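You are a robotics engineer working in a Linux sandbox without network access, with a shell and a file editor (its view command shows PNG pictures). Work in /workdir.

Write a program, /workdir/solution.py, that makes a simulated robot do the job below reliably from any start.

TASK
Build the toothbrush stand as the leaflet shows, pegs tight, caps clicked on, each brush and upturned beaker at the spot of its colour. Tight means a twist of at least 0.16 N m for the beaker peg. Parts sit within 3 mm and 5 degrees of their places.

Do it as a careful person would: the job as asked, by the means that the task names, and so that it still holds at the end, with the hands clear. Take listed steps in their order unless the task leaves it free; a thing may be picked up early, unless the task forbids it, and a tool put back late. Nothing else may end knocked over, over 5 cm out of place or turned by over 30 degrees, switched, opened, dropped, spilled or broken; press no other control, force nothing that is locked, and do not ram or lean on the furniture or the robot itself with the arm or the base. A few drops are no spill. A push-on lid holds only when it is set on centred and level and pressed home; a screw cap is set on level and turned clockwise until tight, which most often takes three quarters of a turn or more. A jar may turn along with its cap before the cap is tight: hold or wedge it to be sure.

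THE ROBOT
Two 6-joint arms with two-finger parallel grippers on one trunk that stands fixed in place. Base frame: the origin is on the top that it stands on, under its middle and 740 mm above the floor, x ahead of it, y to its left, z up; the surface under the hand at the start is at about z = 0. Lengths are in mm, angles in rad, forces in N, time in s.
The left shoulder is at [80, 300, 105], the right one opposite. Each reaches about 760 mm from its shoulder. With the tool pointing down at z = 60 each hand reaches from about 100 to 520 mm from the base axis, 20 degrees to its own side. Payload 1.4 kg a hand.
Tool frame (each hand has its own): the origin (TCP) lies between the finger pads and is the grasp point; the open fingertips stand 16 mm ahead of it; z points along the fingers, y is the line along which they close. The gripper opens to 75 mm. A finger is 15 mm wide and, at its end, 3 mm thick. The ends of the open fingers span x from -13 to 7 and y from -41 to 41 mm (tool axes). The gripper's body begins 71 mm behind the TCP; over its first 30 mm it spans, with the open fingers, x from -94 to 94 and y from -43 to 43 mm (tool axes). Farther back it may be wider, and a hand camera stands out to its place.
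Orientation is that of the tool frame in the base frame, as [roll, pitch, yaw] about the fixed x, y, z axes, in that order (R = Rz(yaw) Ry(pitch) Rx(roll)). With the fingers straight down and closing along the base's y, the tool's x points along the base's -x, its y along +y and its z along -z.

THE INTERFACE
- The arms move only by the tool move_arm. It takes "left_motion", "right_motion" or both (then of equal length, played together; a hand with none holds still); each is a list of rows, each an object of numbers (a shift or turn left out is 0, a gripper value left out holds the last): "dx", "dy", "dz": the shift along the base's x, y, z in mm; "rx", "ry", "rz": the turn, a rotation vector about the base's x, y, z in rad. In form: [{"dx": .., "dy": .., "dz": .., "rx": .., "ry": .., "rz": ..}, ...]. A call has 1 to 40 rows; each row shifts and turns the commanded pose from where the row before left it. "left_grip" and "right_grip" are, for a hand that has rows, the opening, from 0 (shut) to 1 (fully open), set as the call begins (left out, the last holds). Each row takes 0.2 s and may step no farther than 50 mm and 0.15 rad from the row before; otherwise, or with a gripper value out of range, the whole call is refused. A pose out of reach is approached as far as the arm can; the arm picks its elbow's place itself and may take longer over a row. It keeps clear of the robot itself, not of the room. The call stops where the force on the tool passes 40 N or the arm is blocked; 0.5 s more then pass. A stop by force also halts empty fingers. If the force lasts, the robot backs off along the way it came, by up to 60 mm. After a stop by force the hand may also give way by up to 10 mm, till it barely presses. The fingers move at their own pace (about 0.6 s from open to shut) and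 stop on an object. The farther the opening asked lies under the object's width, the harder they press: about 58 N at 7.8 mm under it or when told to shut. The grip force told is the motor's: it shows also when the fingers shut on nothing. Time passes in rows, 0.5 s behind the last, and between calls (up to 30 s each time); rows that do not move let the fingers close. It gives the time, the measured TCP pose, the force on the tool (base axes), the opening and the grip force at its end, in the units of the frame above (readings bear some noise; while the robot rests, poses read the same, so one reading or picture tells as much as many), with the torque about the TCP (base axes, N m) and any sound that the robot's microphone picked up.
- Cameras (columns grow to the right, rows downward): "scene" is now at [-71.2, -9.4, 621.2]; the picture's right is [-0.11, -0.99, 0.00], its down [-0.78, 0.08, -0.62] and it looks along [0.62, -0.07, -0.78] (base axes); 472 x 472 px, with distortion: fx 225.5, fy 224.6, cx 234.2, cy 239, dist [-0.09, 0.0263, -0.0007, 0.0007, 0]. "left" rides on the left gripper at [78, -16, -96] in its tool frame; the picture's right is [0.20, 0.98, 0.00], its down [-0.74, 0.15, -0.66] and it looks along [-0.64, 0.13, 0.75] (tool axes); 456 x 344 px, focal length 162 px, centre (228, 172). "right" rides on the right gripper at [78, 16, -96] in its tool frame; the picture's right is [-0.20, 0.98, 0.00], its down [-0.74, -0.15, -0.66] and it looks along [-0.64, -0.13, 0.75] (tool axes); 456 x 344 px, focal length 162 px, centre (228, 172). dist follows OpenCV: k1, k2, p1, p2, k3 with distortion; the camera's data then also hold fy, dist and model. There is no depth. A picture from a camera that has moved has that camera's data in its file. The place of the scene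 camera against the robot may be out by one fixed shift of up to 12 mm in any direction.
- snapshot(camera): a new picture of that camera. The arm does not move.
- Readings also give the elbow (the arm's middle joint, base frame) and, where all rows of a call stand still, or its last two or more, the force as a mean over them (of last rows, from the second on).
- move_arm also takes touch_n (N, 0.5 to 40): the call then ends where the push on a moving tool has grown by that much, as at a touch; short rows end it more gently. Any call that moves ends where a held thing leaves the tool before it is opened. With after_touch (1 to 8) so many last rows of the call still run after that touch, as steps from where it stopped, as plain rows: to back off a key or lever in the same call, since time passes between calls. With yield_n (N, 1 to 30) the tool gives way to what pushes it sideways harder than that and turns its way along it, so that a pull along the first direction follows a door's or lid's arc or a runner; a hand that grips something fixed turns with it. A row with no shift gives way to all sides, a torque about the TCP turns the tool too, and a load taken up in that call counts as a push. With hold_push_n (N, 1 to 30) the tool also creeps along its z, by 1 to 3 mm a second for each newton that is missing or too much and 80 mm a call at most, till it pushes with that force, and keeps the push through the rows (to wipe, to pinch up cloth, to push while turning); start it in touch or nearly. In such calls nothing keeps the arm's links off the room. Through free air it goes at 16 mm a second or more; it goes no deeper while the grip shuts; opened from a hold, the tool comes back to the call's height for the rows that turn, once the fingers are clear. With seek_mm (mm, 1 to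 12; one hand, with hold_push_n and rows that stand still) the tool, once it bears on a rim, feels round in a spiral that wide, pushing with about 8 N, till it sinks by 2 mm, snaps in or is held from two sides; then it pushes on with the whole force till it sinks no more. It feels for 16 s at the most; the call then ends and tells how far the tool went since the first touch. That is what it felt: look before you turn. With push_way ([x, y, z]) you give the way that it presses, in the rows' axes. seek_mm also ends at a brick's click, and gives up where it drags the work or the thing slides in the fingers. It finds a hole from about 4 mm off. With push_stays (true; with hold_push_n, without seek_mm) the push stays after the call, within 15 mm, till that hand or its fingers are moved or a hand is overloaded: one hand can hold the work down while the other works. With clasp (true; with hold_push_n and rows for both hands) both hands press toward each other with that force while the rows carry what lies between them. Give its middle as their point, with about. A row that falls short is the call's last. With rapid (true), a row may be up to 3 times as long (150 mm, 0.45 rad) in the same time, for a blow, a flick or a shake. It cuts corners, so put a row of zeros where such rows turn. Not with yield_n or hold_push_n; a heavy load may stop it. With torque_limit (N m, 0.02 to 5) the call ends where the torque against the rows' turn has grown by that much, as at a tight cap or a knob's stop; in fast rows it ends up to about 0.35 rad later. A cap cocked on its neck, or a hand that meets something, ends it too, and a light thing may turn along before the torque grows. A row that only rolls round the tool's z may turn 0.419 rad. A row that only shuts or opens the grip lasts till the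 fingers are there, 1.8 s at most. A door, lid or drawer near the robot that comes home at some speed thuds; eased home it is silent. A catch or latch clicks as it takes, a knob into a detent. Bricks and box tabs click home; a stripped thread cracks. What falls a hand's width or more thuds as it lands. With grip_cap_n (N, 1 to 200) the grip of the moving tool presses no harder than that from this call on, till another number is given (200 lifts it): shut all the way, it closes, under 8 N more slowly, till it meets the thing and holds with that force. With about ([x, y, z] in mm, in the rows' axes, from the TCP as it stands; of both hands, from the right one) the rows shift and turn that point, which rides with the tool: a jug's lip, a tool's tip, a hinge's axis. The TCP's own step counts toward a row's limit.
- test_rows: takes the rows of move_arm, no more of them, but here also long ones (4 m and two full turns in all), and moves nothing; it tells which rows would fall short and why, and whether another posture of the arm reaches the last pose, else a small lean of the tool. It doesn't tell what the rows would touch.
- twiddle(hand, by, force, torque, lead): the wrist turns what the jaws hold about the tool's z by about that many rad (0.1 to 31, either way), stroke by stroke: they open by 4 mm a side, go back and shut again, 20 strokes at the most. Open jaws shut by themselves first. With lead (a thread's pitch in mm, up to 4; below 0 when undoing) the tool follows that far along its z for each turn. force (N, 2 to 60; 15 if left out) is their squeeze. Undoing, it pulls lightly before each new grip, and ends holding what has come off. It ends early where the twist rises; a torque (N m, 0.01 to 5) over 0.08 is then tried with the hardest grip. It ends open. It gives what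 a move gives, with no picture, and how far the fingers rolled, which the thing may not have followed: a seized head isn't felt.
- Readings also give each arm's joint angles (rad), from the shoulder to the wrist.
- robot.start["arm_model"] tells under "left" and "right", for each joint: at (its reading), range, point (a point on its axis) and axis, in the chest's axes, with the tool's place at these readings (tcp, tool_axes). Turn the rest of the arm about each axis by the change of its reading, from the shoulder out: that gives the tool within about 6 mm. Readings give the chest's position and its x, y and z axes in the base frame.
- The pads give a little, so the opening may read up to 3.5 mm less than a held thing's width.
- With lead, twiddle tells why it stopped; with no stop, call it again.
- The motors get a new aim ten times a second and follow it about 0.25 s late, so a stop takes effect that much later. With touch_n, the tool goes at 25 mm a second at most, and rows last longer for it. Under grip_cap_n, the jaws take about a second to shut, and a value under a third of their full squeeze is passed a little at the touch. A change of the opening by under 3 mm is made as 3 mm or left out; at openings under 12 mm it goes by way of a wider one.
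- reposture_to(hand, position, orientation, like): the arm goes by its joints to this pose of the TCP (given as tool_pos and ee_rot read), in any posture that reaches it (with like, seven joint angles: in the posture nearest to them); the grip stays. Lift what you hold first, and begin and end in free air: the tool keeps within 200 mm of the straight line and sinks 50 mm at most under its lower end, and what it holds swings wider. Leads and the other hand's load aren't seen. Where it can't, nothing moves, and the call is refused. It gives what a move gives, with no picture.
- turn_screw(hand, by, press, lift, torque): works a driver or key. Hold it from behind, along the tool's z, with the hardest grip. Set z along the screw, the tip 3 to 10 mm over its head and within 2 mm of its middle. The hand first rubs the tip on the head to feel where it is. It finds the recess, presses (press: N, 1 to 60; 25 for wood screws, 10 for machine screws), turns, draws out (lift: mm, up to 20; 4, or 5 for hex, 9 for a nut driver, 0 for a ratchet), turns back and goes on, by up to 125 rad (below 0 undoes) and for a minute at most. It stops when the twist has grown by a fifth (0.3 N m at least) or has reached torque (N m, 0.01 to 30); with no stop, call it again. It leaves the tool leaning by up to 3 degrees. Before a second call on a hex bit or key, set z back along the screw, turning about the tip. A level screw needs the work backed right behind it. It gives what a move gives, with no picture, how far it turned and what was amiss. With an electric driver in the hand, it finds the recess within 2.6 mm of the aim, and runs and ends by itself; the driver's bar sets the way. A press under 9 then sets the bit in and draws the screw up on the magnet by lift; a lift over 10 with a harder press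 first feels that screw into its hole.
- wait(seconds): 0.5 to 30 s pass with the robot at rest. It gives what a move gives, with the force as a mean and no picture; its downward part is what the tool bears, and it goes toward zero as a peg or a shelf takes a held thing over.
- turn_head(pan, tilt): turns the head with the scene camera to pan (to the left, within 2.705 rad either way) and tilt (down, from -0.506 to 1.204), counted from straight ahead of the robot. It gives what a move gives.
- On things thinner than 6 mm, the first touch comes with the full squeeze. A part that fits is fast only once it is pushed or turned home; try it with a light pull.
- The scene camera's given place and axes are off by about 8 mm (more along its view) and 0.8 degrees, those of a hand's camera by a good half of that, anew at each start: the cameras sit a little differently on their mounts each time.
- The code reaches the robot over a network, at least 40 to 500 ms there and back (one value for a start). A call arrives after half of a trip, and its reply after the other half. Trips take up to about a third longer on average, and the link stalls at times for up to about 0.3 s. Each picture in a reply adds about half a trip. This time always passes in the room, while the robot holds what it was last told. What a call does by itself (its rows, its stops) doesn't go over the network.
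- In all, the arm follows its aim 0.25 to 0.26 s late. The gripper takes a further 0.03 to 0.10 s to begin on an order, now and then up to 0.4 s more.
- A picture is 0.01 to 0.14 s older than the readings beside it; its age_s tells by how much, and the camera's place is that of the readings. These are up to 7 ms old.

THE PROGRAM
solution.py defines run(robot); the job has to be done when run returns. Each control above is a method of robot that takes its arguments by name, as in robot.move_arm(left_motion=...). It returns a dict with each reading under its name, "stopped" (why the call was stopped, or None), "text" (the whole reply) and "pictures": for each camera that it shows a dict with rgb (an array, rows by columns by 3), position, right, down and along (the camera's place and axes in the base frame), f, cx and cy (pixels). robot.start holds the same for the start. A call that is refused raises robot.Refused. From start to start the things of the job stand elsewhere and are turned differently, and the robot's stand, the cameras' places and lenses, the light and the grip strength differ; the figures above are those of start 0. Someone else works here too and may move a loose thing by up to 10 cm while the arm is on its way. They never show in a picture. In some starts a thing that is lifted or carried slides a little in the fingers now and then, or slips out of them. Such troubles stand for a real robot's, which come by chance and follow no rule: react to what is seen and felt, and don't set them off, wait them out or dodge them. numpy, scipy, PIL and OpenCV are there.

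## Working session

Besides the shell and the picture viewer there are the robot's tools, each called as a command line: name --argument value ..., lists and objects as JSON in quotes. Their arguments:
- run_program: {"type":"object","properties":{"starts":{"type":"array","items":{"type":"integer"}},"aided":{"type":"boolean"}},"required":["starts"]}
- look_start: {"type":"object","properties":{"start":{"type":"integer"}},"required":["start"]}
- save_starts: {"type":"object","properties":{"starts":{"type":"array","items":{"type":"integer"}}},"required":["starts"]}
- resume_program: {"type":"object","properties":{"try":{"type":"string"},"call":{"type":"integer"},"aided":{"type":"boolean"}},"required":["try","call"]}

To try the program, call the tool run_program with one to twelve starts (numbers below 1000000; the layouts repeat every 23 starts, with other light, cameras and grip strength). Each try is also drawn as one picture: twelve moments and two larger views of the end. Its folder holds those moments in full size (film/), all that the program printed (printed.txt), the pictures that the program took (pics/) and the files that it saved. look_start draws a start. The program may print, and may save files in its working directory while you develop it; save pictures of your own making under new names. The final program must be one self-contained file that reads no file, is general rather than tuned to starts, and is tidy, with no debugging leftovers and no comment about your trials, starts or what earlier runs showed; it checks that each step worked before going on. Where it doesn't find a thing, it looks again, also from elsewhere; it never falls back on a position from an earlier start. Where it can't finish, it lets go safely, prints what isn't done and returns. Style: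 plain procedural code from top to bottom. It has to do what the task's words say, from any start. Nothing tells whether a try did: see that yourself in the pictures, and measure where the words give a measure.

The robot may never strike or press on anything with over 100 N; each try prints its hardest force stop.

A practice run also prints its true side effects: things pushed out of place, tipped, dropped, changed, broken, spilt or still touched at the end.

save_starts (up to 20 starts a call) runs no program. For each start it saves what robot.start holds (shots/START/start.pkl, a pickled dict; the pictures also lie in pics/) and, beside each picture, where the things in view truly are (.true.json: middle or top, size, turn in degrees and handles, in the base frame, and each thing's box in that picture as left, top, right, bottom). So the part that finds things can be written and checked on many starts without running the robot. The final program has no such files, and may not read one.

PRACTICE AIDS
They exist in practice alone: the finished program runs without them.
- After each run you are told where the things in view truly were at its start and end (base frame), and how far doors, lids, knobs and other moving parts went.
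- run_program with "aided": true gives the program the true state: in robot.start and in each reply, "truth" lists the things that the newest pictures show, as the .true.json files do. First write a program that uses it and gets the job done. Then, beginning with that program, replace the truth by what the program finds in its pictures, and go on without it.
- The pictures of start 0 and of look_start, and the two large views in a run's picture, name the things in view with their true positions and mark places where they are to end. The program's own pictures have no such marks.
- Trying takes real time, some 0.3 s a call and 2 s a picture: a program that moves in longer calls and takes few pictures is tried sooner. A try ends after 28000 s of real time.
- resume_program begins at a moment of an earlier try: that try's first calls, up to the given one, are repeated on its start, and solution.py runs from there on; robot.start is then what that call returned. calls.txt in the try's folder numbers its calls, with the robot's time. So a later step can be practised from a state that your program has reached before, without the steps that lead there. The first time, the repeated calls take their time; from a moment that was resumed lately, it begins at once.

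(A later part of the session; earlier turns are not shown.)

```bash
cd /workdir/dev; export OMP_NUM_THREADS=1; cat ../v/dims3.txt | grep -v "shifted\|moved"; cat > t17.py <<'E'
from fake import *
def setup(s,seed,upto):
  m,v=truth_world(s);W=m.world;foot=m.named('foot')[0];W.spots=np.eye(6);R=np.random.default_rng(seed*100+s)
  if seed:
    for a in W.arms: a.errors[:6]=R.normal(size=6)*[.008,.012,.02,.04,.015,.04]
  for step in m.places()[:upto]:
    for (n,p,pl),t in zip(step,m.named(step[0][0])): t.pose=foot.pose@pl;t.place=pl;t.handled=True
  W.steps=m.places()[upto:upto+1]
  return m,W,foot
def show(m,t,pose,joint):
    S=m.site(t,pose,joint);g=m.grasps_of(t.kind)
    for k in (0,1): print('   ',m.world.arms[k].side,' '.join('%d:%.1f(%d)'%(np.degrees(g.tilt[i]).round(),S.costs[k,i].min(),(S.costs[k,i]<99).sum()) for i in range(len(g.tilt)) if S.costs[k,i].min()<99))
def why(m,a,J,gap,ign=None):
    c,r=m.robot_balls(a,J,m.hand_balls(a,gap));o=[]
    for ob in m.obstacles():
        if ob is ign: continue
        d=m.distances(c,ob)-r
        if ob is a.pedestal: d[:len(m.LINK_BALLS)]=99
        if d.min()<28: o.append('%s %d:%.0f'%(ob.name,d.argmin(),d.min()))
    return o
if __name__=='__main__':
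  m,W,foot=setup(9,0,5)
  for t,pl in m.open_tasks():
    print(t.paint,t.pose[:3,3]);show(m,t,t.pose,t.joint);print('  place');show(m,t,foot.pose@pl,m.JOINTS[t.name])
  t=m.named('beaker')[0];a=W.arms[0];g=m.grasps_of(t.kind)
  for i in (26,28,30,32):
    for j in range(24):
        J=m.joints_for(a,t.pose@g.poses[i,j],-.03)
        if not np.isnan(J).any(): print(np.degrees(g.tilt[i]).round(),j,J,m.clearance(a,[J],63,ignoring=t),why(m,a,J,63,t))
E
python t17.py
```

```text
389
brush 764 mad 0.21 z0=1.75(0.19) zt=6.43(0.17) d0=8.82(0.17) d=11.63(0.01) z1=120.32(0.06) z2=156.81(0.05) dn=3.64(0.02) hy=0.32(0.03) top=186.05(0.06) w=10.46(0.05) t=3.24(0.10) p0=5.67(0.03) p1=6.36(0.08) l0=98.12(0.05) l1=119.52(0.03) lw=5.53(0.02)
brush 763 mad 0.21 z0=2.32(0.18) zt=5.46(0.18) d0=9.46(0.16) d=11.65(0.01) z1=120.67(0.07) z2=157.0(0.05) dn=3.55(0.02) hy=0.53(0.06) top=185.99(0.06) w=10.44(0.06) t=2.91(0.14) p0=5.79(0.04) p1=6.36(0.09) l0=98.37(0.05) l1=119.57(0.04) lw=5.55(0.02)
green [-112.   25.    0.]
    left -15:5.6(1)
    right -38:1.7(1) -15:3.2(1) 45:1.6(1) 52:1.4(1)
  place
    left -30:1.7(1) -22:1.6(1) 7:1.0(1) 15:1.0(1) 22:1.1(1) 30:1.3(1) 38:1.6(1) 45:2.0(1) 52:2.1(1)
    right 
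orange [-67. 242.   0.]
    left -15:0.3(1) -7:0.5(1) 0:1.3(1)
    right 
  place
    left 15:1.1(1) 22:1.2(1) 30:1.3(1) 38:1.6(1) 45:1.9(1) 52:2.1(1)
    right -15:2.7(1) 15:1.0(1) 22:1.1(1) 30:1.3(1) 38:1.5(1) 45:1.8(1) 52:1.9(1) 60:2.0(1)
15.0 0 [-2.13  0.21  1.75  1.18 -0.25 -1.72] [-34.01] ['mast 13:-25']
15.0 11 [-2.12  0.21  1.76  1.18  0.27  1.71] [-37.21] ['mast 13:-28']
15.0 12 [-2.12  0.19  1.78  1.11  0.27  1.44] [-39.98] ['mast 13:-31']
15.0 13 [-2.12  0.17  1.81  1.03  0.25  1.17] [-38.53] ['mast 13:-30']
15.0 14 [-2.12  0.15  1.83  0.97  0.22  0.9 ] [-34.35] ['mast 13:-25']
15.0 15 [-2.12  0.14  1.85  0.91  0.17  0.63] [-30.94] ['mast 13:-22']
15.0 16 [-2.12  0.13  1.86  0.88  0.11  0.38] [-28.5] ['mast 13:-19']
15.0 17 [-2.12  0.13  1.87  0.86  0.04  0.12] [-27.14] ['mast 13:-18']
15.0 18 [-2.13  0.13  1.87  0.86 -0.02 -0.13] [-26.92] ['mast 13:-18']
15.0 19 [-2.13  0.13  1.86  0.88 -0.09 -0.39] [-27.85] ['mast 13:-19']
15.0 20 [-2.13  0.14  1.85  0.92 -0.15 -0.65] [-29.89] ['mast 13:-21']
15.0 21 [-2.13  0.16  1.83  0.97 -0.2  -0.91] [-32.95] ['mast 13:-24']
15.0 22 [-2.13  0.17  1.8   1.04 -0.23 -1.18] [-36.87] ['mast 13:-28']
15.0 23 [-2.13  0.19  1.78  1.11 -0.25 -1.45] [-36.82] ['mast 13:-28']
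30.0 0 [-2.27  0.29  1.69  1.29 -0.5  -1.89] [-0.1] ['mast 50:5']
30.0 11 [-1.98  0.28  1.7   1.29  0.52  1.88] [-55.1] ['mast 13:-46']
30.0 12 [-1.98  0.2   1.8   1.12  0.54  1.59] [-64.16] ['mast 13:-55']
30.0 13 [-1.98  0.11  1.9   0.95  0.52  1.28] [-54.68] ['mast 14:-46']
30.0 14 [-2.    0.04  2.    0.79  0.46  0.97] [-53.28] ['mast 14:-44']
30.0 15 [-2.02 -0.03  2.07  0.67  0.36  0.67] [-36.53] ['mast 15:-28']
30.0 16 [-2.06 -0.07  2.13  0.58  0.23  0.39] [-31.4] ['mast 15:-22']
30.0 17 [-2.1  -0.09  2.15  0.53  0.08  0.12] [-22.71] ['mast 15:-14']
30.0 18 [-2.15 -0.09  2.15  0.54 -0.07 -0.14] [-10.99] ['mast 15:-2']
30.0 19 [-2.19 -0.07  2.12  0.58 -0.22 -0.41] [-0.83] ['mast 14:8']
30.0 20 [-2.23 -0.03  2.07  0.67 -0.35 -0.69] [-3.71] ['mast 14:5']
30.0 21 [-2.25  0.04  1.99  0.8  -0.44 -0.99] [-0.97] ['mast 24:8']
30.0 22 [-2.27  0.12  1.9   0.96 -0.5  -1.29] [-3.93] ['mast 24:5']
30.0 23 [-2.27  0.2   1.79  1.13 -0.52 -1.6 ] [-4.05] ['mast 24:5']
45.0 12 [-1.85  0.27  1.8   1.2   0.79  1.78] [-51.66] ['mast 17:-43']
45.0 13 [-1.85  0.11  1.98  0.9   0.8   1.4 ] [-47.03] ['mast 17:-38']
45.0 14 [-1.87 -0.04  2.16  0.62  0.73  1.03] [-52.54] ['mast 15:-44']
45.0 15 [-1.91 -0.16  2.29  0.4   0.58  0.68] [-49.52] ['mast 15:-41']
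45.0 16 [-1.98 -0.24  2.39  0.25  0.38  0.38] [-23.75] ['mast 15:-15']
45.0 17 [-2.08 -0.29  2.43  0.19  0.13  0.12] [-6.31] ['mast 47:-1']
45.0 18 [-2.18 -0.29  2.43  0.19 -0.13 -0.14] [-2.94] ['mast 47:2']
45.0 19 [-2.27 -0.24  2.38  0.26 -0.37 -0.41] [6.54] ['mast 47:13']
45.0 20 [-2.34 -0.15  2.29  0.41 -0.57 -0.71] [6.16] ['mast 24:15']
45.0 21 [-2.39 -0.03  2.15  0.64 -0.71 -1.05] [7.67] ['mast 24:17']
45.0 22 [-2.41  0.11  1.97  0.92 -0.78 -1.42] [11.12] ['mast 24:20']
45.0 23 [-2.41  0.27  1.79  1.21 -0.77 -1.78] [16.31] ['mast 50:22']
60.0 13 [-1.72  0.18  2.03  0.92  1.07  1.58] [-48.64] ['brush 15:27', 'brush 15:26', 'brush 15:27', 'brush 15:26', 'mast 18:-40']
60.0 14 [-1.74 -0.05  2.3   0.42  1.    1.05] [-27.48] ['mast 18:-18']
60.0 15 [-1.8  -0.22  2.51  0.05  0.82  0.63] [-23.98] ['foot 29:19', 'mast 15:-15']
60.0 16 [-1.9  -0.35  2.64 -0.14  0.53  0.33] [-14.09] ['mast 47:-9']
60.0 17 [-2.05 -0.42  2.7  -0.21  0.18  0.09] [-12.99] ['mast 47:-8']
60.0 18 [-2.21 -0.42  2.7  -0.21 -0.19 -0.12] [-0.96] ['beaker 29:17', 'mast 24:8']
60.0 19 [-2.36 -0.35  2.63 -0.12 -0.53 -0.36] [7.95] ['beaker 29:21', 'mast 48:17']
60.0 20 [-2.46 -0.22  2.5   0.08 -0.81 -0.66] [16.5] ['mast 24:25']
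```

```bash
cd /workdir/dev; export OMP_NUM_THREADS=1; cat ../v/dims3.txt | grep -v "shifted\|moved" | tail -1; cat > t18.py <<'E'
from t17 import *
st=pickle.load(open('/workdir/shots/9/start.pkl','rb'));print([j['range'] for j in st['arm_model']['left']['joints']] if 'joints' in st['arm_model']['left'] else st['arm_model']['left'])
m,W,foot=setup(9,0,5);t,pl=m.open_tasks()[0]
mv=m.choose([(t,pl)]);a=mv.arm;tool=t.pose@mv.grasp;G=m.goal_of(mv);print(G[:3,3])
J0=m.joints_for(a,m.shift(z=t.joint.lift)@tool);J1=m.joints_for(a,m.shift(z=mv.joint.lift)@G@mv.grasp);print(J0,J1)
a.joints=J0;a.held=t;a.move=mv;t.holder=a;t.pose=np.linalg.inv(mv.grasp);L=m.load_of(a)
print(m.clearance(a,[J0,J1,a.rest],mv.width,L))
for n,(p,q) in dict(out=(J0,a.rest),to=(a.rest,J1)).items():
    a.joints=p;print(n,m.route(a,q,mv.width))
m,W,foot=setup(9,0,5);t=m.named('beaker')[0];a=W.arms[0];g=m.grasps_of(t.kind)
for i,j in((30,20),(30,21),(30,22),(30,23),(31,20),(31,21),(32,19),(32,20)):
    T=t.pose@g.poses[i,j];J=m.joints_for(a,np.array([T,m.shift(z=24)@T,T@m.shift(z=-g.back[i,j]/2),T@m.shift(z=-g.back[i,j])]),.1);print(i,j,g.cost[i,j],g.back[i,j].round(),J[:,0],m.clearance(a,np.nan_to_num(J),63,ignoring=t))
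E
python t18.py
```

```text
brush 766 mad 0.21 z0=2.13(0.19) zt=4.35(0.17) d0=9.1(0.20) d=11.65(0.01) z1=120.88(0.07) z2=157.08(0.06) dn=3.5(0.02) hy=0.71(0.07) top=186.01(0.06) w=10.51(0.06) t=2.47(0.16) p0=5.81(0.04) p1=6.3(0.09) l0=98.39(0.05) l1=119.6(0.04) lw=5.56(0.02)
{'at': [-1.03132, 0.03142, 0.0, 1.77657, 1.34338, 1.58074, -1.02067], 'range': [[-2.58309, 3.01942], [-1.53589, 2.05949], [0.0, 0.0], [0.03491, 3.05433], [-1.53589, 1.53589], [0.03491, 3.10669], [-2.05949, 2.05949]], 'point': [[60.0, 300.0, -40.9], [70.3, 317.1, 0.0], [70.3, 317.1, 0.0], [74.5, 324.2, 263.9], [204.1, 540.7, 264.7], [224.0, 574.0, 190.3], [203.2, 540.0, 155.4]], 'axis': [[0.0, 0.0, -1.0], [-0.858, 0.5136, 0.0], [0.0, 0.0, 0.0], [-0.858, 0.5136, 0.0], [-0.858, 0.5136, 0.0], [0.5136, 0.858, -0.0098], [0.0136, 0.0032, 0.9999]], 'slides': [False, False, False, False, False, False, False], 'tcp': [157.5, 539.1, 25.0], 'tool_axes': [[-0.9999, -0.0107, 0.0136], [-0.0107, 0.9999, -0.0031], [-0.0136, -0.0032, -0.9999]]}
[450. 160.   0.]
[2.33 0.06 2.02 0.58 0.82 0.98] [0.87 0.68 1.26 0.26 0.01 0.02]
[ 6.41 21.93 28.8 ]
out None
to [[ 0.   -0.45  1.5   1.25  0.    0.  ]
 [ 0.04 -0.44  1.4   1.17  0.05 -0.09]
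 [ 0.45 -0.01  1.01  0.58 -0.16  0.09]
 [ 0.87  0.68  1.26  0.26  0.01  0.02]]
30 20 0.0 53.0 [-2.34 -2.34 -2.4  -2.46] [ 6.16 -1.65  5.44 13.17]
30 21 0.0 53.0 [-2.39 -2.39 -2.45 -2.52] [ 7.67 -0.14 12.52 18.33]
30 22 0.0 53.0 [-2.41 -2.41 -2.47 -2.53] [11.12  3.31 17.72 24.02]
30 23 0.0 53.0 [-2.41 -2.4  -2.46 -2.52] [16.31  9.   23.91 32.22]
31 20 0.0 53.0 [-2.4  -2.4  -2.47 -2.55] [ 7.9   1.84 15.92 31.71]
31 21 0.0 53.0 [-2.45 -2.45 -2.53   nan] [ 12.99   9.14  22.01 -90.14]
32 19 0.0 53.0 [-2.36 -2.36 -2.43 -2.51] [ 7.95  7.94  3.6  -8.14]
32 20 0.0 53.0 [-2.46 -2.46 -2.55   nan] [ 16.5   12.87  26.44 -90.14]
```

```bash
cd /workdir/dev; export OMP_NUM_THREADS=1; python - <<'E'
import pickle
st=pickle.load(open('/workdir/shots/9/start.pkl','rb'));print(st['arm_model']['right']['range'],st['arm_model']['right']['axis'][0])
from ed import sub
sub('b_parts','''BRUSH = [cone(0, 0, 0, 96, 11.2, 11.2, "smooth"), faint(cone(0, 0, 96, 119, 11.2, 11.2, "smooth")),
         cone(0, 0, 119, 154.5, 11.2, 4, "smooth"), faint(box(0, 0, 154.5, 185, 11.5, 3, "smooth")),
         box(0, -7, 157, 183, 11, 10, "blind"), faint(box(0, -6.3, 96.5, 118.5, 6, 0.04, "mark"))]''',
'''BRUSH = [cone(0, 0, 3.4, 97, 11.65, 11.65, "smooth"), cone(0, 0, 0.8, 3.4, 8.8, 11.65, "smooth"),
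         faint(cone(0, 0, 97, 119.9, 11.65, 11.65, "smooth")), cone(0, 0, 119.9, 156.1, 11.65, 3.5, "smooth"),
         faint(box(0, 0.65, 156.1, 185, 10.5, 2.6, "smooth")), box(0, -6.5, 157, 183, 10, 11, "blind"),
         faint(box(0, -6.05, 97.4, 118.6, 5.55, 0.5, "mark"))]''')
sub('b_parts','(-60, -20, 20, 60), 4.0)','(-60, -20, 20, 60), 4.8)')
E
cat > t19.py <<'E'
"""re-estimates brushes from saved looks, with a fresh prior"""
from st import *
import re,io,contextlib
inv=np.linalg.inv
for run in ('027_start1','027_start3','027_start5','027_start8'):
    L=open('/workdir/runs/%s/log.txt'%run).read().split('\n')
    for i,l in enumerate(L):
        if l.startswith('move brush'):
            held=next(j for j in range(i,i+14) if L[j].startswith('    gap'))
            o=''
            for n in [int(re.match(r'#(\d+)',x).group(1)) for x in L[i:held] if x.startswith('#')]:
                v,first=restore('/workdir/runs/%s/st_%04d.pkl'%(run,n));t=first[0]
                if t.support.name!='rack': continue
                S.loosen(t,np.diag([1,1,1,.01,.01,.15]))
                with contextlib.redirect_stdout(io.StringIO()): S.study(v,first)
                f=S.named('foot')[0];r=t.support
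                o+=' | %s %s q%.1f'%(S.untwist(inv(f.pose)@t.pose)[3:].round(3),(inv(r.pose)@t.pose)[:3,3].round(1),t.sighting.quality)
            if o: print(run,t.paint,o)
E
python t19.py
```

```text
[[-2.58309, 3.01942], [-1.53589, 2.05949], [0.0, 0.0], [0.03491, 3.05433], [-1.53589, 1.53589], [0.03491, 3.10669], [-2.05949, 2.05949]] [0.0, 0.0, 1.0]
027_start1 yellow  | [-0.01  0.   -0.1 ] [-60.1   0.4   3.4] q0.9 | [-0.01  0.    0.  ] [-60.1   1.9   3.7] q0.9
027_start1 pink  | [-0.01  0.    0.01] [59.8  0.4  4.1] q0.9 | [-0.01  0.   -0.06] [59.7  0.4  4.2] q0.5
027_start1 red  | [-0.    0.   -0.07] [19.7  0.1  3.9] q1.0 | [-0.   -0.   -0.05] [19.5  0.   3.9] q0.6
027_start1 dark  | [-0.    0.   -0.04] [-20.1  -0.1   3.9] q1.0 | [-0.   -0.   -0.01] [-20.2  -0.3   4. ] q1.0
027_start3 pink  | [-0.01  0.   -0.07] [59.7  0.8  4. ] q0.9 | [-0.01  0.01 -0.07] [60.1  0.7  4.2] q0.5
027_start3 red  | [-0.01  0.   -0.12] [19.6 -0.1  3.9] q1.0 | [-0.01  0.   -0.09] [19.6 -0.1  4. ] q0.6
027_start3 dark  | [-0.    0.   -0.11] [-20.2  -0.5   3.8] q1.0 | [ 0.   -0.   -0.06] [-20.4  -0.6   3.9] q1.0
027_start3 yellow  | [-0.04 -0.05 -0.32] [-61.3   0.4   4.1] q1.0 | [-0.04 -0.06 -0.31] [-61.    0.8   3.3] q0.7
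027_start5 pink  | [-0.01 -0.   -0.01] [-59.5   0.4   4.2] q0.9 | [-0.01 -0.   -0.01] [-59.5   0.4   4.3] q0.5
027_start5 red  | [-0.01  0.   -0.08] [-19.5  -0.    3.7] q1.0 | [-0.01 -0.   -0.06] [-19.5   0.1   3.7] q0.6
027_start5 dark  | [ 0.04  0.02 -0.21] [19.7  1.3  3.7] q1.0 | [ 0.04  0.02 -0.19] [19.5  1.5  3.9] q0.9
027_start5 yellow  | [ 0.02  0.02 -0.27] [59.5  0.3  3.8] q0.9 | [ 0.02  0.02 -0.26] [59.2  0.8  4. ] q0.7
027_start8 pink  | [-0.01  0.   -0.01] [59.7  0.1  3.9] q0.9 | [-0.01  0.   -0.06] [59.7  0.3  3.8] q0.5
027_start8 red  | [ 0.    0.01 -0.09] [19.4 -0.4  4. ] q0.9 | [ 0.    0.01 -0.09] [19.3 -0.4  4.1] q0.6
027_start8 yellow  | [-0.01  0.   -0.05] [-59.8  -0.    3.6] q0.9 | [-0.01  0.   -0.03] [-60.   -0.1   3.6] q0.8
027_start8 dark  | [-0.01 -0.   -0.03] [-20.5  -0.5   4. ] q0.9 | [-0. -0. -0.] [-20.5  -0.5   4. ] q0.9
```

```bash
cd /workdir/dev; export OMP_NUM_THREADS=1; cat > t20.py <<'E'
from st import *
m=S;inv=np.linalg.inv
OFF={1:['yellow'],3:['yellow'],5:['yellow','dark'],8:[]};out=[]
for r in (1,3,5,8):
  for f in sorted(glob.glob('/workdir/runs/027_start%d/st_*.pkl'%r)):
    st,(cam,pic),first=pickle.load(open(f,'rb'))
    if cam=='scene' or not any(t.name=='brush' and t.pose is not None and not t.handled and np.linalg.norm(t.pose[:3,3]+[0,0,100]-pic['position'])<260 for t in st['things']): continue
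    v,first=restore(f);m.track(m.named('rack')[0],v)
    for t in m.named('brush'):
        if t.pose is None or t.handled or t.paint in OFF[r]: continue
        R=t.support.pose;t.pose=m.pose_of(R[:3,:3]@m.turn(2,np.pi*(R[:3,0]@m.named('foot')[0].pose[:3,0]<0))[:3,:3],m.carry(R,[np.round(m.carry(inv(R),t.pose[:3,3])[0]/20)*20,0,4.8]))
        pose=m.expected(t,v)[0];eye=inv(pose)[:3,3]
        s=m.fit(v,m.stage(v),t,pose,np.diag([1,1,1,.008,.008,.15]))
        if not m.convincing(s): continue
        e=s.edges;pad=(e.points[:,2]>98)&(e.points[:,2]<118)&(e.points[:,1]<-5.7)&(abs(e.points[:,0])>2.7)&(abs(e.points[:,0])<2.8);body=(e.points[:,2]>70)&(e.points[:,2]<120)&~pad&(np.hypot(*e.points[:,:2].T)<5.9)&(np.hypot(*e.points[:,:2].T)>5.8)
        d=np.linalg.norm(eye-[0,0,108]);k=d/162
        side=lambda sel,sg:(lambda z:np.median(s.offsets[z])*k if z.sum()>2 else np.nan)(sel&s.found&(sg*e.points[:,0]>0))
        out.append((np.degrees(np.arctan2(eye[0],-eye[1])),d,m.untwist(inv(pose)@s.best)[5],side(pad,-1),side(pad,1),side(body,-1),side(body,1),r,t.paint))
for o in sorted(out):
    if abs(o[0])<60: print('%5.0f %4.0f yaw %5.2f  pad %5.2f %5.2f body %5.2f %5.2f %d %s'%o)
E
python t20.py | grep -v "shifted\|moved"
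```

```text
  -49  202 yaw -0.04  pad -0.01   nan body -0.10 -0.49 8 yellow
  -47  196 yaw -0.03  pad -0.03   nan body -0.20 -0.36 8 yellow
  -40  175 yaw -0.08  pad -0.02   nan body -0.12 -0.46 8 dark
  -40  176 yaw -0.07  pad  0.01   nan body -0.05 -0.46 1 dark
  -39  171 yaw -0.05  pad  0.03   nan body -0.02 -0.42 8 yellow
  -39  174 yaw -0.09  pad -0.11   nan body -0.25 -0.58 3 dark
  -39  242 yaw -0.04  pad  0.00   nan body -0.33 -0.45 8 yellow
  -39  174 yaw -0.02  pad  0.03   nan body -0.15 -0.26 8 yellow
  -38  172 yaw -0.06  pad -0.03   nan body -0.22 -0.40 1 dark
  -38  169 yaw -0.05  pad -0.01   nan body  0.05 -0.31 8 dark
  -37  171 yaw -0.06  pad -0.03   nan body -0.39 -0.42 3 dark
  -37  295 yaw -0.06  pad  0.00   nan body -0.47 -0.69 5 red
  -37  294 yaw -0.06  pad -0.01   nan body -0.32 -0.68 5 red
  -36  293 yaw -0.05  pad -0.03   nan body -0.27 -0.68 5 red
  -36  293 yaw -0.04  pad -0.01   nan body -0.44 -0.77 5 red
  -36  295 yaw -0.06  pad -0.04   nan body -0.24 -0.77 5 red
  -36  295 yaw -0.06  pad -0.08   nan body -0.54 -0.73 5 red
  -31  219 yaw -0.00  pad -0.07   nan body -0.27 -0.37 8 yellow
  -31  220 yaw -0.06  pad  0.00   nan body -0.30 -0.45 8 dark
  -30  218 yaw -0.06  pad  0.01   nan body -0.31 -0.33 1 dark
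  -30  222 yaw -0.09  pad  0.11   nan body -0.33 -0.55 3 dark
  -30  274 yaw -0.05  pad  0.07   nan body -0.76 -1.10 5 pink
  -29  274 yaw -0.04  pad  0.02   nan body -0.87 -1.01 5 pink
  -29  273 yaw -0.05  pad  0.06   nan body -0.69 -1.12 5 pink
  -29  273 yaw -0.05  pad -0.03   nan body -0.62 -1.17 5 pink
  -29  275 yaw -0.04  pad  0.06   nan body -0.86 -0.93 5 pink
  -29  275 yaw -0.03  pad  0.06   nan body -0.84 -1.05 5 pink
  -28  156 yaw -0.07  pad  0.00   nan body -0.09 -0.49 3 dark
  -27  155 yaw -0.05  pad -0.01   nan body -0.07 -0.39 8 red
  -27  156 yaw -0.05  pad -0.02   nan body -0.18 -0.29 1 red
  -27  152 yaw -0.03  pad  0.09   nan body -0.25 -0.25 8 dark
  -27  152 yaw -0.02  pad -0.16 -0.53 body -0.15 -0.37 1 dark
  -27  156 yaw -0.04  pad -0.09 -0.23 body -0.08 -0.31 1 dark
  -26  151 yaw -0.05  pad -0.08   nan body -0.09 -0.26 8 dark
  -26  154 yaw -0.07  pad  0.02   nan body -0.25 -0.32 3 red
  -26  151 yaw -0.04  pad  0.07   nan body -0.34 -0.41 3 dark
  -26  151 yaw -0.03  pad -0.08   nan body -0.28 -0.34 1 red
  -25  148 yaw -0.02  pad  0.03   nan body -0.15 -0.33 8 red
  -25  150 yaw -0.05  pad  0.00   nan body -0.37 -0.36 3 red
  -24  165 yaw -0.05  pad  0.04   nan body -0.19 -0.37 5 red
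  -21  203 yaw -0.10  pad -0.02   nan body -0.41 -0.53 3 dark
  -21  159 yaw -0.02  pad -0.04   nan body -0.22 -0.34 5 red
  -21  202 yaw -0.03  pad -0.05 -0.08 body -0.28 -0.49 1 dark
  -21  202 yaw -0.06  pad -0.07 -0.12 body -0.23 -0.50 8 dark
  -21  203 yaw -0.07  pad -0.03   nan body -0.30 -0.42 8 red
  -20  202 yaw -0.05  pad -0.08   nan body -0.16 -0.39 1 red
  -20  206 yaw -0.11  pad  0.00   nan body -0.24 -0.47 3 red
  -17  213 yaw -0.07  pad -0.04   nan body -0.26 -0.43 5 red
  -12  139 yaw -0.05  pad -0.17 -0.39 body -0.26 -0.03 3 dark
  -12  138 yaw -0.04  pad -0.02   nan body -0.25 -0.33 8 red
  -12  139 yaw -0.05  pad -0.05   nan body -0.26 -0.20 1 red
  -12  148 yaw -0.04  pad -0.03   nan body -0.31 -0.25 5 red
  -12  139 yaw -0.00  pad -0.26 -0.50 body -0.27 -0.20 1 dark
  -11  135 yaw  0.02  pad -0.19 -0.39 body -0.15 -0.24 8 dark
  -11  190 yaw -0.04  pad -0.17 -0.13 body -0.40 -0.36 8 dark
  -11  135 yaw -0.02  pad  0.02   nan body -0.04 -0.29 8 yellow
  -10  194 yaw -0.09  pad -0.04   nan body -0.44 -0.40 3 dark
  -10  193 yaw -0.09  pad -0.08   nan body -0.35 -0.39 3 red
  -10  193 yaw -0.04  pad -0.21 -0.15 body -0.27 -0.59 1 dark
   -9  192 yaw -0.07  pad -0.06   nan body -0.23 -0.29 1 red
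   -9  189 yaw -0.02  pad  0.03   nan body -0.20 -0.29 8 yellow
   -9  192 yaw -0.08  pad -0.08   nan body -0.28 -0.32 8 red
   -9  203 yaw -0.07  pad -0.10   nan body -0.30 -0.45 5 red
   -9  193 yaw -0.00  pad -0.05   nan body -0.02 -0.18 8 pink
   -8  192 yaw  0.02  pad -0.09 -0.03 body  0.61 -0.39 1 pink
   -8  197 yaw -0.06  pad -0.07   nan body -0.16 -0.21 3 pink
   -6  205 yaw -0.00  pad -0.15 -0.09 body -0.09 -0.33 5 pink
    3  187 yaw -0.03  pad -0.00 -0.21 body -0.53 -0.30 8 dark
    7  133 yaw -0.03  pad -0.06 -0.02 body -0.38 -0.12 8 dark
    9  139 yaw -0.02  pad -0.09 -0.20 body -0.10 -0.17 8 dark
   33  155 yaw -0.00  pad   nan -0.03 body -0.31 -0.24 1 dark
   34  160 yaw -0.04  pad   nan -0.01 body -0.44 -0.18 1 dark
   35  206 yaw -0.02  pad   nan  0.02 body -0.29 -0.05 1 dark
   43  231 yaw -0.06  pad   nan  0.01 body -0.33 -0.17 1 red
   44  185 yaw -0.06  pad   nan  0.20 body -0.53 -0.05 1 red
   44  179 yaw -0.09  pad   nan  0.21 body -0.33 -0.14 1 red
   50  260 yaw -0.12  pad   nan  0.17 body  0.27  0.02 1 pink
   52  214 yaw -0.11  pad   nan  0.18 body -0.19 -0.14 1 pink
   52  208 yaw -0.12  pad   nan  0.14 body -0.53 -0.17 1 pink
```

```bash
cd /workdir/dev; export OMP_NUM_THREADS=1; python - <<'E'
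from ed import sub
sub('b_parts','''BRUSH = [cone(0, 0, 3.4, 97, 11.65, 11.65, "smooth"), cone(0, 0, 0.8, 3.4, 8.8, 11.65, "smooth"),
         faint(cone(0, 0, 97, 119.9, 11.65, 11.65, "smooth")), cone(0, 0, 119.9, 156.1, 11.65, 3.5, "smooth"),''','''BRUSH = [cone(0, 0, 3.4, 97, 11.4, 11.4, "smooth"), cone(0, 0, 0.8, 3.4, 8.6, 11.4, "smooth"),
         faint(cone(0, 0, 97, 119.9, 11.4, 11.4, "smooth")), cone(0, 0, 119.9, 156.1, 11.4, 3.5, "smooth"),''')
sub('b_parts','box(0, -6.05, 97.4, 118.6, 5.55, 0.5, "mark")','box(0, -5.6, 97.4, 118.6, 5.65, 1.2, "mark")')
sub('c_arm','LOWEST = np.array([-2.5,','LOWEST = np.array([-2.93,')
sub('c_arm','HIGHEST = np.array([2.5,','HIGHEST = np.array([2.93,')
sub('c_arm','LEEWAY = 0.03\n','LEEWAY, OUTWARD_SWING = 0.03, 2.5\n')
sub('c_arm','''    return np.where(((joints > LOWEST - leeway) & (joints < HIGHEST + leeway)).all(-1, keepdims=True), joints, np.nan)''',
'''    within = (joints > LOWEST - leeway) & (joints < HIGHEST + leeway) & (arm.sign * joints[..., :1] > -OUTWARD_SWING)
    return np.where(within.all(-1, keepdims=True), joints, np.nan)''')
E
python t20.py | grep -v "shifted\|moved" | awk '{a=int(($1+70)/20); s[a]+=$4; q[a]+=$4*$4; n[a]++} END{for(k=0;k<8;k++) if(n[k]) print k*20-60, n[k], s[k]/n[k], sqrt(q[k]/n[k]-(s[k]/n[k])^2)}'
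cat > t21.py <<'E'
from t17 import *
for s,seed in((10,0),(10,1),(17,1),(19,1)):
  m,W,foot=setup(s,seed,4);print(s,seed)
  for t,pl in m.open_tasks()[2:]:
    print('peg place',pl[0,3]);show(m,t,foot.pose@pl,m.JOINTS[t.name])
  m,W,foot=setup(s,seed,6)
  for t,pl in m.open_tasks()[2:]:
    print(t.paint,t.pose[:3,3]);show(m,t,t.pose,t.joint);print('  place');show(m,t,foot.pose@pl,m.JOINTS[t.name])
E
python t21.py
```

```text
-40 19 0.0389474 0.0214953
-20 37 0.00972973 0.0286155
0 14 -0.0278571 0.0321111
40 6 -0.126667 0.0286744
60 3 -0.206667 0.00471405
10 0
peg place 145.3
    left 
    right 0:7.6(1)
peg place 145.3
    left 
    right 0:7.6(1)
pink [ 365. -365.    4.]
    left 
    right 45:2.4(1) 52:1.3(1) 60:1.1(2) 68:1.2(4) 75:1.3(4)
  place
    left 52:2.4(2) 60:2.7(4) 68:2.7(6) 75:3.1(5)
    right 68:3.2(2) 75:4.6(1)
dark [ 365. -445.    4.]
    left 
    right 45:2.4(1) 52:1.3(1) 60:1.4(1) 68:1.3(3) 75:1.3(3)
  place
    left 52:2.4(1) 60:2.6(5) 68:2.8(7) 75:3.1(6)
    right 
10 1
peg place 145.3
    left 
    right 
peg place 145.3
    left 
    right 
pink [ 365. -365.    4.]
    left 
    right 45:2.4(1) 52:1.3(1) 60:1.1(2) 68:1.2(4) 75:1.3(4)
  place
    left 52:2.4(2) 60:2.7(4) 68:2.7(6) 75:3.1(5)
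    right 68:3.2(2) 75:4.7(1)
dark [ 365. -445.    4.]
    left 
    right 45:2.4(1) 52:1.3(1) 60:1.4(1) 68:1.3(3) 75:1.3(3)
  place
    left 52:2.4(1) 60:2.6(5) 68:2.8(7) 75:3.1(6)
    right 
17 1
peg place 145.3
    left 
    right 0:10.9(1) 0:5.1(1)
peg place 145.3
    left 
    right 0:10.9(1) 0:5.1(1)
pink [ 315. -365.    4.]
    left 75:2.8(1)
    right 60:1.4(1) 68:2.4(1) 75:2.4(1)
  place
    left 52:2.4(2) 60:2.7(4) 68:2.7(6) 75:3.1(5)
    right 68:3.3(2) 75:4.7(1)
dark [ 315. -445.    4.]
    left 
    right 45:2.4(1) 52:1.3(1) 60:1.4(1) 68:1.4(3) 75:1.4(3)
  place
    left 52:2.4(1) 60:2.6(5) 68:2.8(7) 75:3.1(6)
    right 
19 1
peg place 145.3
    left 
    right 
peg place 145.3
    left 
    right 
pink [ 315. -365.    4.]
    left 75:2.9(1)
    right 68:2.4(1) 75:2.5(2)
  place
    left 52:2.4(2) 60:2.7(4) 68:2.7(6) 75:3.1(5)
    right 68:3.1(2) 75:4.6(1)
dark [ 315. -445.    4.]
    left 
    right 45:2.4(1) 52:1.3(1) 60:1.4(1) 68:1.4(3) 75:1.5(3)
  place
    left 52:2.4(1) 60:2.6(5) 68:2.8(7) 75:3.1(7)
    right 
```

```bash
cd /workdir/dev; export OMP_NUM_THREADS=1; python - <<'E'
from ed import sub
sub('b_parts','box(0, -5.6, 97.4, 118.6, 5.65, 1.2, "mark")','box(-0.22, -5.95, 97.4, 118.6, 5.55, 0.7, "mark")')
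E
cat > t21.py <<'E'
from t17 import *
for s,seed in((10,0),(10,1)):
  m,W,foot=setup(s,seed,4);print(s,seed);a=W.arms[1];print(a.errors[:6])
  t,pl=m.open_tasks()[2];g=m.grasps_of(t.kind)
  for i in (24,72):
   for j in range(24):
    T=foot.pose@pl@g.poses[i,j];J=m.joints_for(a,np.array([T,m.shift(z=24)@T,T@m.shift(z=-g.back[i,j]/2),T@m.shift(z=-g.back[i,j])]),.0,np.array([0,.1,.1,.2]));
    J0=m.joints_for(a,T,.2,0)
    if not np.isnan(J0).any() and (i==72 or j%3==0): print(i,j,g.cost[i,j],J0,np.where(np.isnan(J[:,0]),np.nan,m.clearance(a,np.nan_to_num(J),49.5,ignoring=t)).round(),why(m,a,J0,49.5,t))
E
python t21.py
```

```text
10 0
[0. 0. 0. 0. 0. 0.]
24 0 0.0 [ 0.53 -0.38  2.17  1.35 -0.01 -1.04] [14. 25. 21. nan] ['post 61:20', 'bridge 40:16', 'cap 64:14']
24 3 0.0 [ 0.57 -0.51  2.24  1.41 -0.01 -1.79] [ 3. nan nan nan] ['post 61:10', 'bridge 58:6', 'cap 61:3']
24 12 0.0 [ 0.   -0.48  2.22  1.39 -0.    1.58] [34. nan 36. nan] []
24 15 0.0 [ 0.07 -0.35  2.15  1.34 -0.    0.86] [17. 18. 18. nan] ['post 38:28', 'bridge 41:17', 'cap 44:23']
24 18 0.0 [ 0.23 -0.28  2.1   1.31 -0.    0.23] [11. 13. 13. 18.] ['post 36:18', 'bridge 38:11', 'cap 41:12']
24 21 0.0 [ 0.4  -0.29  2.11  1.32 -0.01 -0.39] [ 3. 13. 11. 20.] ['post 43:10', 'bridge 40:6', 'cap 43:3']
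72 0 0.0 [ 0.53 -0.38  2.2   1.32 -0.01 -1.04] [ 7. 18. 14. 27.] ['post 64:14', 'bridge 61:10', 'cap 64:7']
72 1 0.0 [ 0.56 -0.42  2.22  1.34 -0.01 -1.27] [ 5. 18. 14. nan] ['post 61:11', 'bridge 61:10', 'cap 61:5']
72 2 0.0 [ 0.57 -0.47  2.25  1.36 -0.01 -1.52] [ 1. 14. 14. nan] ['post 61:7', 'bridge 58:7', 'cap 61:1']
72 3 0.0 [ 0.57 -0.52  2.27  1.38 -0.01 -1.79] [ 4. 11. 11. nan] ['post 61:10', 'bridge 58:6', 'cap 61:4']
72 4 0.0 [ 0.54 -0.56  2.29  1.41 -0.01 -2.08] [nan nan nan nan] ['post 58:14', 'bridge 58:7', 'cap 63:7', 'pedestal 24:23']
72 10 0.0 [ 0.05 -0.57  2.3   1.41 -0.    2.15] [nan nan nan nan] ['bridge 59:21', 'pedestal 68:21']
72 11 0.0 [ 0.02 -0.53  2.28  1.39 -0.    1.85] [ 4. 17. 18. nan] ['bridge 62:26', 'pedestal 23:28']
72 12 0.0 [ 0.   -0.48  2.25  1.36 -0.    1.58] [34. 35. 35. nan] []
72 13 0.0 [ 0.01 -0.43  2.23  1.34 -0.    1.32] [26. 29. 29. nan] ['bridge 44:26']
72 14 0.0 [ 0.04 -0.39  2.2   1.32 -0.    1.09] [21. 23. 23. 23.] ['bridge 41:21']
72 15 0.0 [ 0.07 -0.35  2.18  1.31 -0.    0.86] [16. 18. 18. 20.] ['post 41:27', 'bridge 41:16', 'cap 47:22']
72 16 0.0 [ 0.12 -0.32  2.16  1.3  -0.    0.64] [11. 14. 14. 17.] ['post 44:21', 'bridge 41:11', 'cap 44:15']
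72 17 0.0 [ 0.17 -0.29  2.14  1.29 -0.    0.43] [ 9. 13. 12. 17.] ['post 44:15', 'bridge 41:10', 'cap 44:9']
72 18 0.0 [ 0.23 -0.28  2.13  1.28 -0.    0.23] [ 7. 13. 11. 16.] ['post 44:14', 'bridge 41:10', 'cap 44:7']
72 19 0.0 [ 0.28 -0.27  2.13  1.28 -0.    0.02] [ 7. 13. 10. 15.] ['post 44:14', 'bridge 40:10', 'cap 44:7']
72 20 0.0 [ 0.34 -0.28  2.13  1.28 -0.   -0.18] [ 5. 13. 10. 15.] ['post 40:14', 'bridge 40:7', 'cap 45:7']
72 21 0.0 [ 0.4  -0.29  2.14  1.29 -0.01 -0.39] [ 4. 11. 11. 20.] ['post 43:10', 'bridge 40:6', 'cap 43:4']
72 22 0.0 [ 0.45 -0.31  2.15  1.29 -0.01 -0.6 ] [ 1. 14. 14. 22.] ['post 43:7', 'bridge 40:7', 'cap 43:1']
72 23 0.0 [ 0.49 -0.34  2.17  1.3  -0.01 -0.81] [ 5. 18. 14. 22.] ['post 43:11', 'bridge 61:10', 'cap 43:5']
10 1
[ 0.    0.01  0.04 -0.05 -0.01 -0.01]
24 0 0.0 [ 0.53 -0.39  2.13  1.4   0.   -1.03] [14. nan 21. nan] ['post 61:20', 'bridge 40:16', 'cap 64:14']
24 3 0.0 [ 0.56 -0.53  2.2   1.46  0.   -1.78] [ 3. nan nan nan] ['post 61:10', 'bridge 58:6', 'cap 61:3']
24 12 0.0 [ 0.   -0.49  2.19  1.44  0.01  1.58] [34. nan nan nan] []
24 15 0.0 [ 0.07 -0.36  2.11  1.39  0.01  0.87] [17. nan 18. nan] ['post 38:28', 'bridge 41:17', 'cap 44:23']
24 18 0.0 [ 0.22 -0.29  2.07  1.37  0.01  0.23] [11. 13. 13. nan] ['post 36:18', 'bridge 38:11', 'cap 41:12']
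24 21 0.0 [ 0.39 -0.3   2.07  1.37  0.   -0.38] [ 3. 13. 11. nan] ['post 43:10', 'bridge 40:6', 'cap 43:3']
72 0 0.0 [ 0.53 -0.39  2.16  1.37  0.   -1.03] [ 7. 18. 14. nan] ['post 64:14', 'bridge 61:10', 'cap 64:7']
72 1 0.0 [ 0.56 -0.44  2.18  1.39  0.   -1.27] [ 5. nan 14. nan] ['post 61:11', 'bridge 61:10', 'cap 61:5']
72 2 0.0 [ 0.57 -0.48  2.21  1.41  0.   -1.51] [ 1. nan nan nan] ['post 61:7', 'bridge 58:7', 'cap 61:1']
72 3 0.0 [ 0.56 -0.53  2.23  1.44  0.   -1.78] [ 4. nan nan nan] ['post 61:10', 'bridge 58:6', 'cap 61:4']
72 4 0.0 [ 0.53 -0.58  2.25  1.46  0.   -2.07] [nan nan nan nan] ['post 58:14', 'bridge 58:7', 'cap 63:7', 'pedestal 24:23']
72 10 0.0 [ 0.05 -0.58  2.26  1.47  0.01  2.15] [nan nan nan nan] ['bridge 59:21', 'pedestal 68:21']
72 11 0.0 [ 0.01 -0.54  2.24  1.44  0.01  1.85] [ 4. nan nan nan] ['bridge 62:26', 'pedestal 23:28']
72 12 0.0 [ 0.   -0.49  2.22  1.42  0.01  1.58] [34. nan nan nan] []
72 13 0.0 [ 0.01 -0.44  2.19  1.4   0.01  1.33] [26. nan 29. nan] ['bridge 44:26']
72 14 0.0 [ 0.03 -0.4   2.16  1.38  0.01  1.09] [21. 23. 23. nan] ['bridge 41:21']
72 15 0.0 [ 0.07 -0.36  2.14  1.36  0.01  0.87] [16. 18. 18. nan] ['post 41:27', 'bridge 41:16', 'cap 47:22']
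72 16 0.0 [ 0.12 -0.33  2.12  1.35  0.01  0.65] [11. 14. 14. nan] ['post 44:21', 'bridge 41:11', 'cap 44:15']
72 17 0.0 [ 0.17 -0.31  2.1   1.34  0.01  0.44] [ 9. 13. 12. nan] ['post 44:15', 'bridge 41:10', 'cap 44:9']
72 18 0.0 [ 0.22 -0.29  2.09  1.34  0.01  0.23] [ 7. 13. 11. nan] ['post 44:14', 'bridge 41:10', 'cap 44:7']
72 19 0.0 [ 0.28 -0.29  2.09  1.34  0.    0.03] [ 7. 13. 10. nan] ['post 44:14', 'bridge 40:10', 'cap 44:7']
72 20 0.0 [ 0.34 -0.29  2.09  1.34  0.   -0.18] [ 5. 13. 10. nan] ['post 40:14', 'bridge 40:7', 'cap 45:7']
72 21 0.0 [ 0.39 -0.3   2.1   1.34  0.   -0.38] [ 4. 11. 11. nan] ['post 43:10', 'bridge 40:6', 'cap 43:4']
72 22 0.0 [ 0.44 -0.32  2.12  1.35  0.   -0.59] [ 1. 14. 14. nan] ['post 43:7', 'bridge 40:7', 'cap 43:1']
72 23 0.0 [ 0.49 -0.36  2.14  1.36  0.   -0.81] [ 5. 18. 14. nan] ['post 43:11', 'bridge 61:10', 'cap 43:5']
```

```bash
cd /workdir; wc -l src/*.py dev/*.py; ls runs | tail -20; df -h /workdir | tail -1
```

```text
   117 src/a_geometry.py
   123 src/b_parts.py
   118 src/c_arm.py
   121 src/d_filter.py
   233 src/e_vision.py
   140 src/f_find.py
   113 src/g_plan.py
   183 src/h_move.py
   239 src/i_survey.py
   116 src/j_grasp.py
   481 src/k_steps.py
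    31 src/y_setup.py
    13 src/z_run.py
    27 dev/an1.py
    12 dev/an10.py
    24 dev/an11.py
    14 dev/an12.py
    16 dev/an13.py
    18 dev/an14.py
    13 dev/an15.py
    21 dev/an16.py
    17 dev/an17.py
    20 dev/an18.py
    20 dev/an19.py
    19 dev/an2.py
    32 dev/an20.py
    65 dev/an3.py
    65 dev/an3g.py
    38 dev/an4.py
    47 dev/an5.py
    23 dev/an6.py
    39 dev/an7.py
     9 dev/an8.py
    14 dev/an9.py
    10 dev/build.py
    93 dev/dims.py
    33 dev/dims2.py
    37 dev/dims3.py
    39 dev/e1.py
    44 dev/e2.py
     3 dev/ed.py
    42 dev/fake.py
   132 dev/fakebot.py
    32 dev/fitkin.py
    20 dev/h.py
    67 dev/lib0.py
    12 dev/mont.py
    17 dev/pecks.py
    21 dev/plot.py
    26 dev/st.py
    18 dev/t1.py
    13 dev/t10.py
    21 dev/t11.py
    30 dev/t12.py
    11 dev/t13.py
    18 dev/t14.py
    26 dev/t15.py
    17 dev/t16.py
    29 dev/t17.py
    12 dev/t18.py
    18 dev/t19.py
    36 dev/t2.py
    20 dev/t20.py
     9 dev/t21.py
    19 dev/t3.py
    15 dev/t4.py
    10 dev/t5.py
    20 dev/t6.py
    12 dev/t7.py
    30 dev/t8.py
    15 dev/t9.py
     8 dev/t_colors.py
   140 dev/tail.py
    71 dev/vis0.py
     4 dev/x1.py
    33 dev/x10.py
    32 dev/x11.py
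    14 dev/x12.py
    37 dev/x2.py
    45 dev/x3.py
    72 dev/x4.py
    21 dev/x5.py
    32 dev/x6.py
    25 dev/x7.py
    20 dev/x8.py
    12 dev/x9.py
  4174 total
016_start5
017_start5
018_start0
018_start1
018_start3
018_start5
019_start1
020_start1
021_start22
022_start0
023_start0
024_start0
026_start1
026_start2
026_start4
026_start6
027_start1
027_start3
027_start5
027_start8
/dev/vda        252G  5.0G   77G   7% /
```

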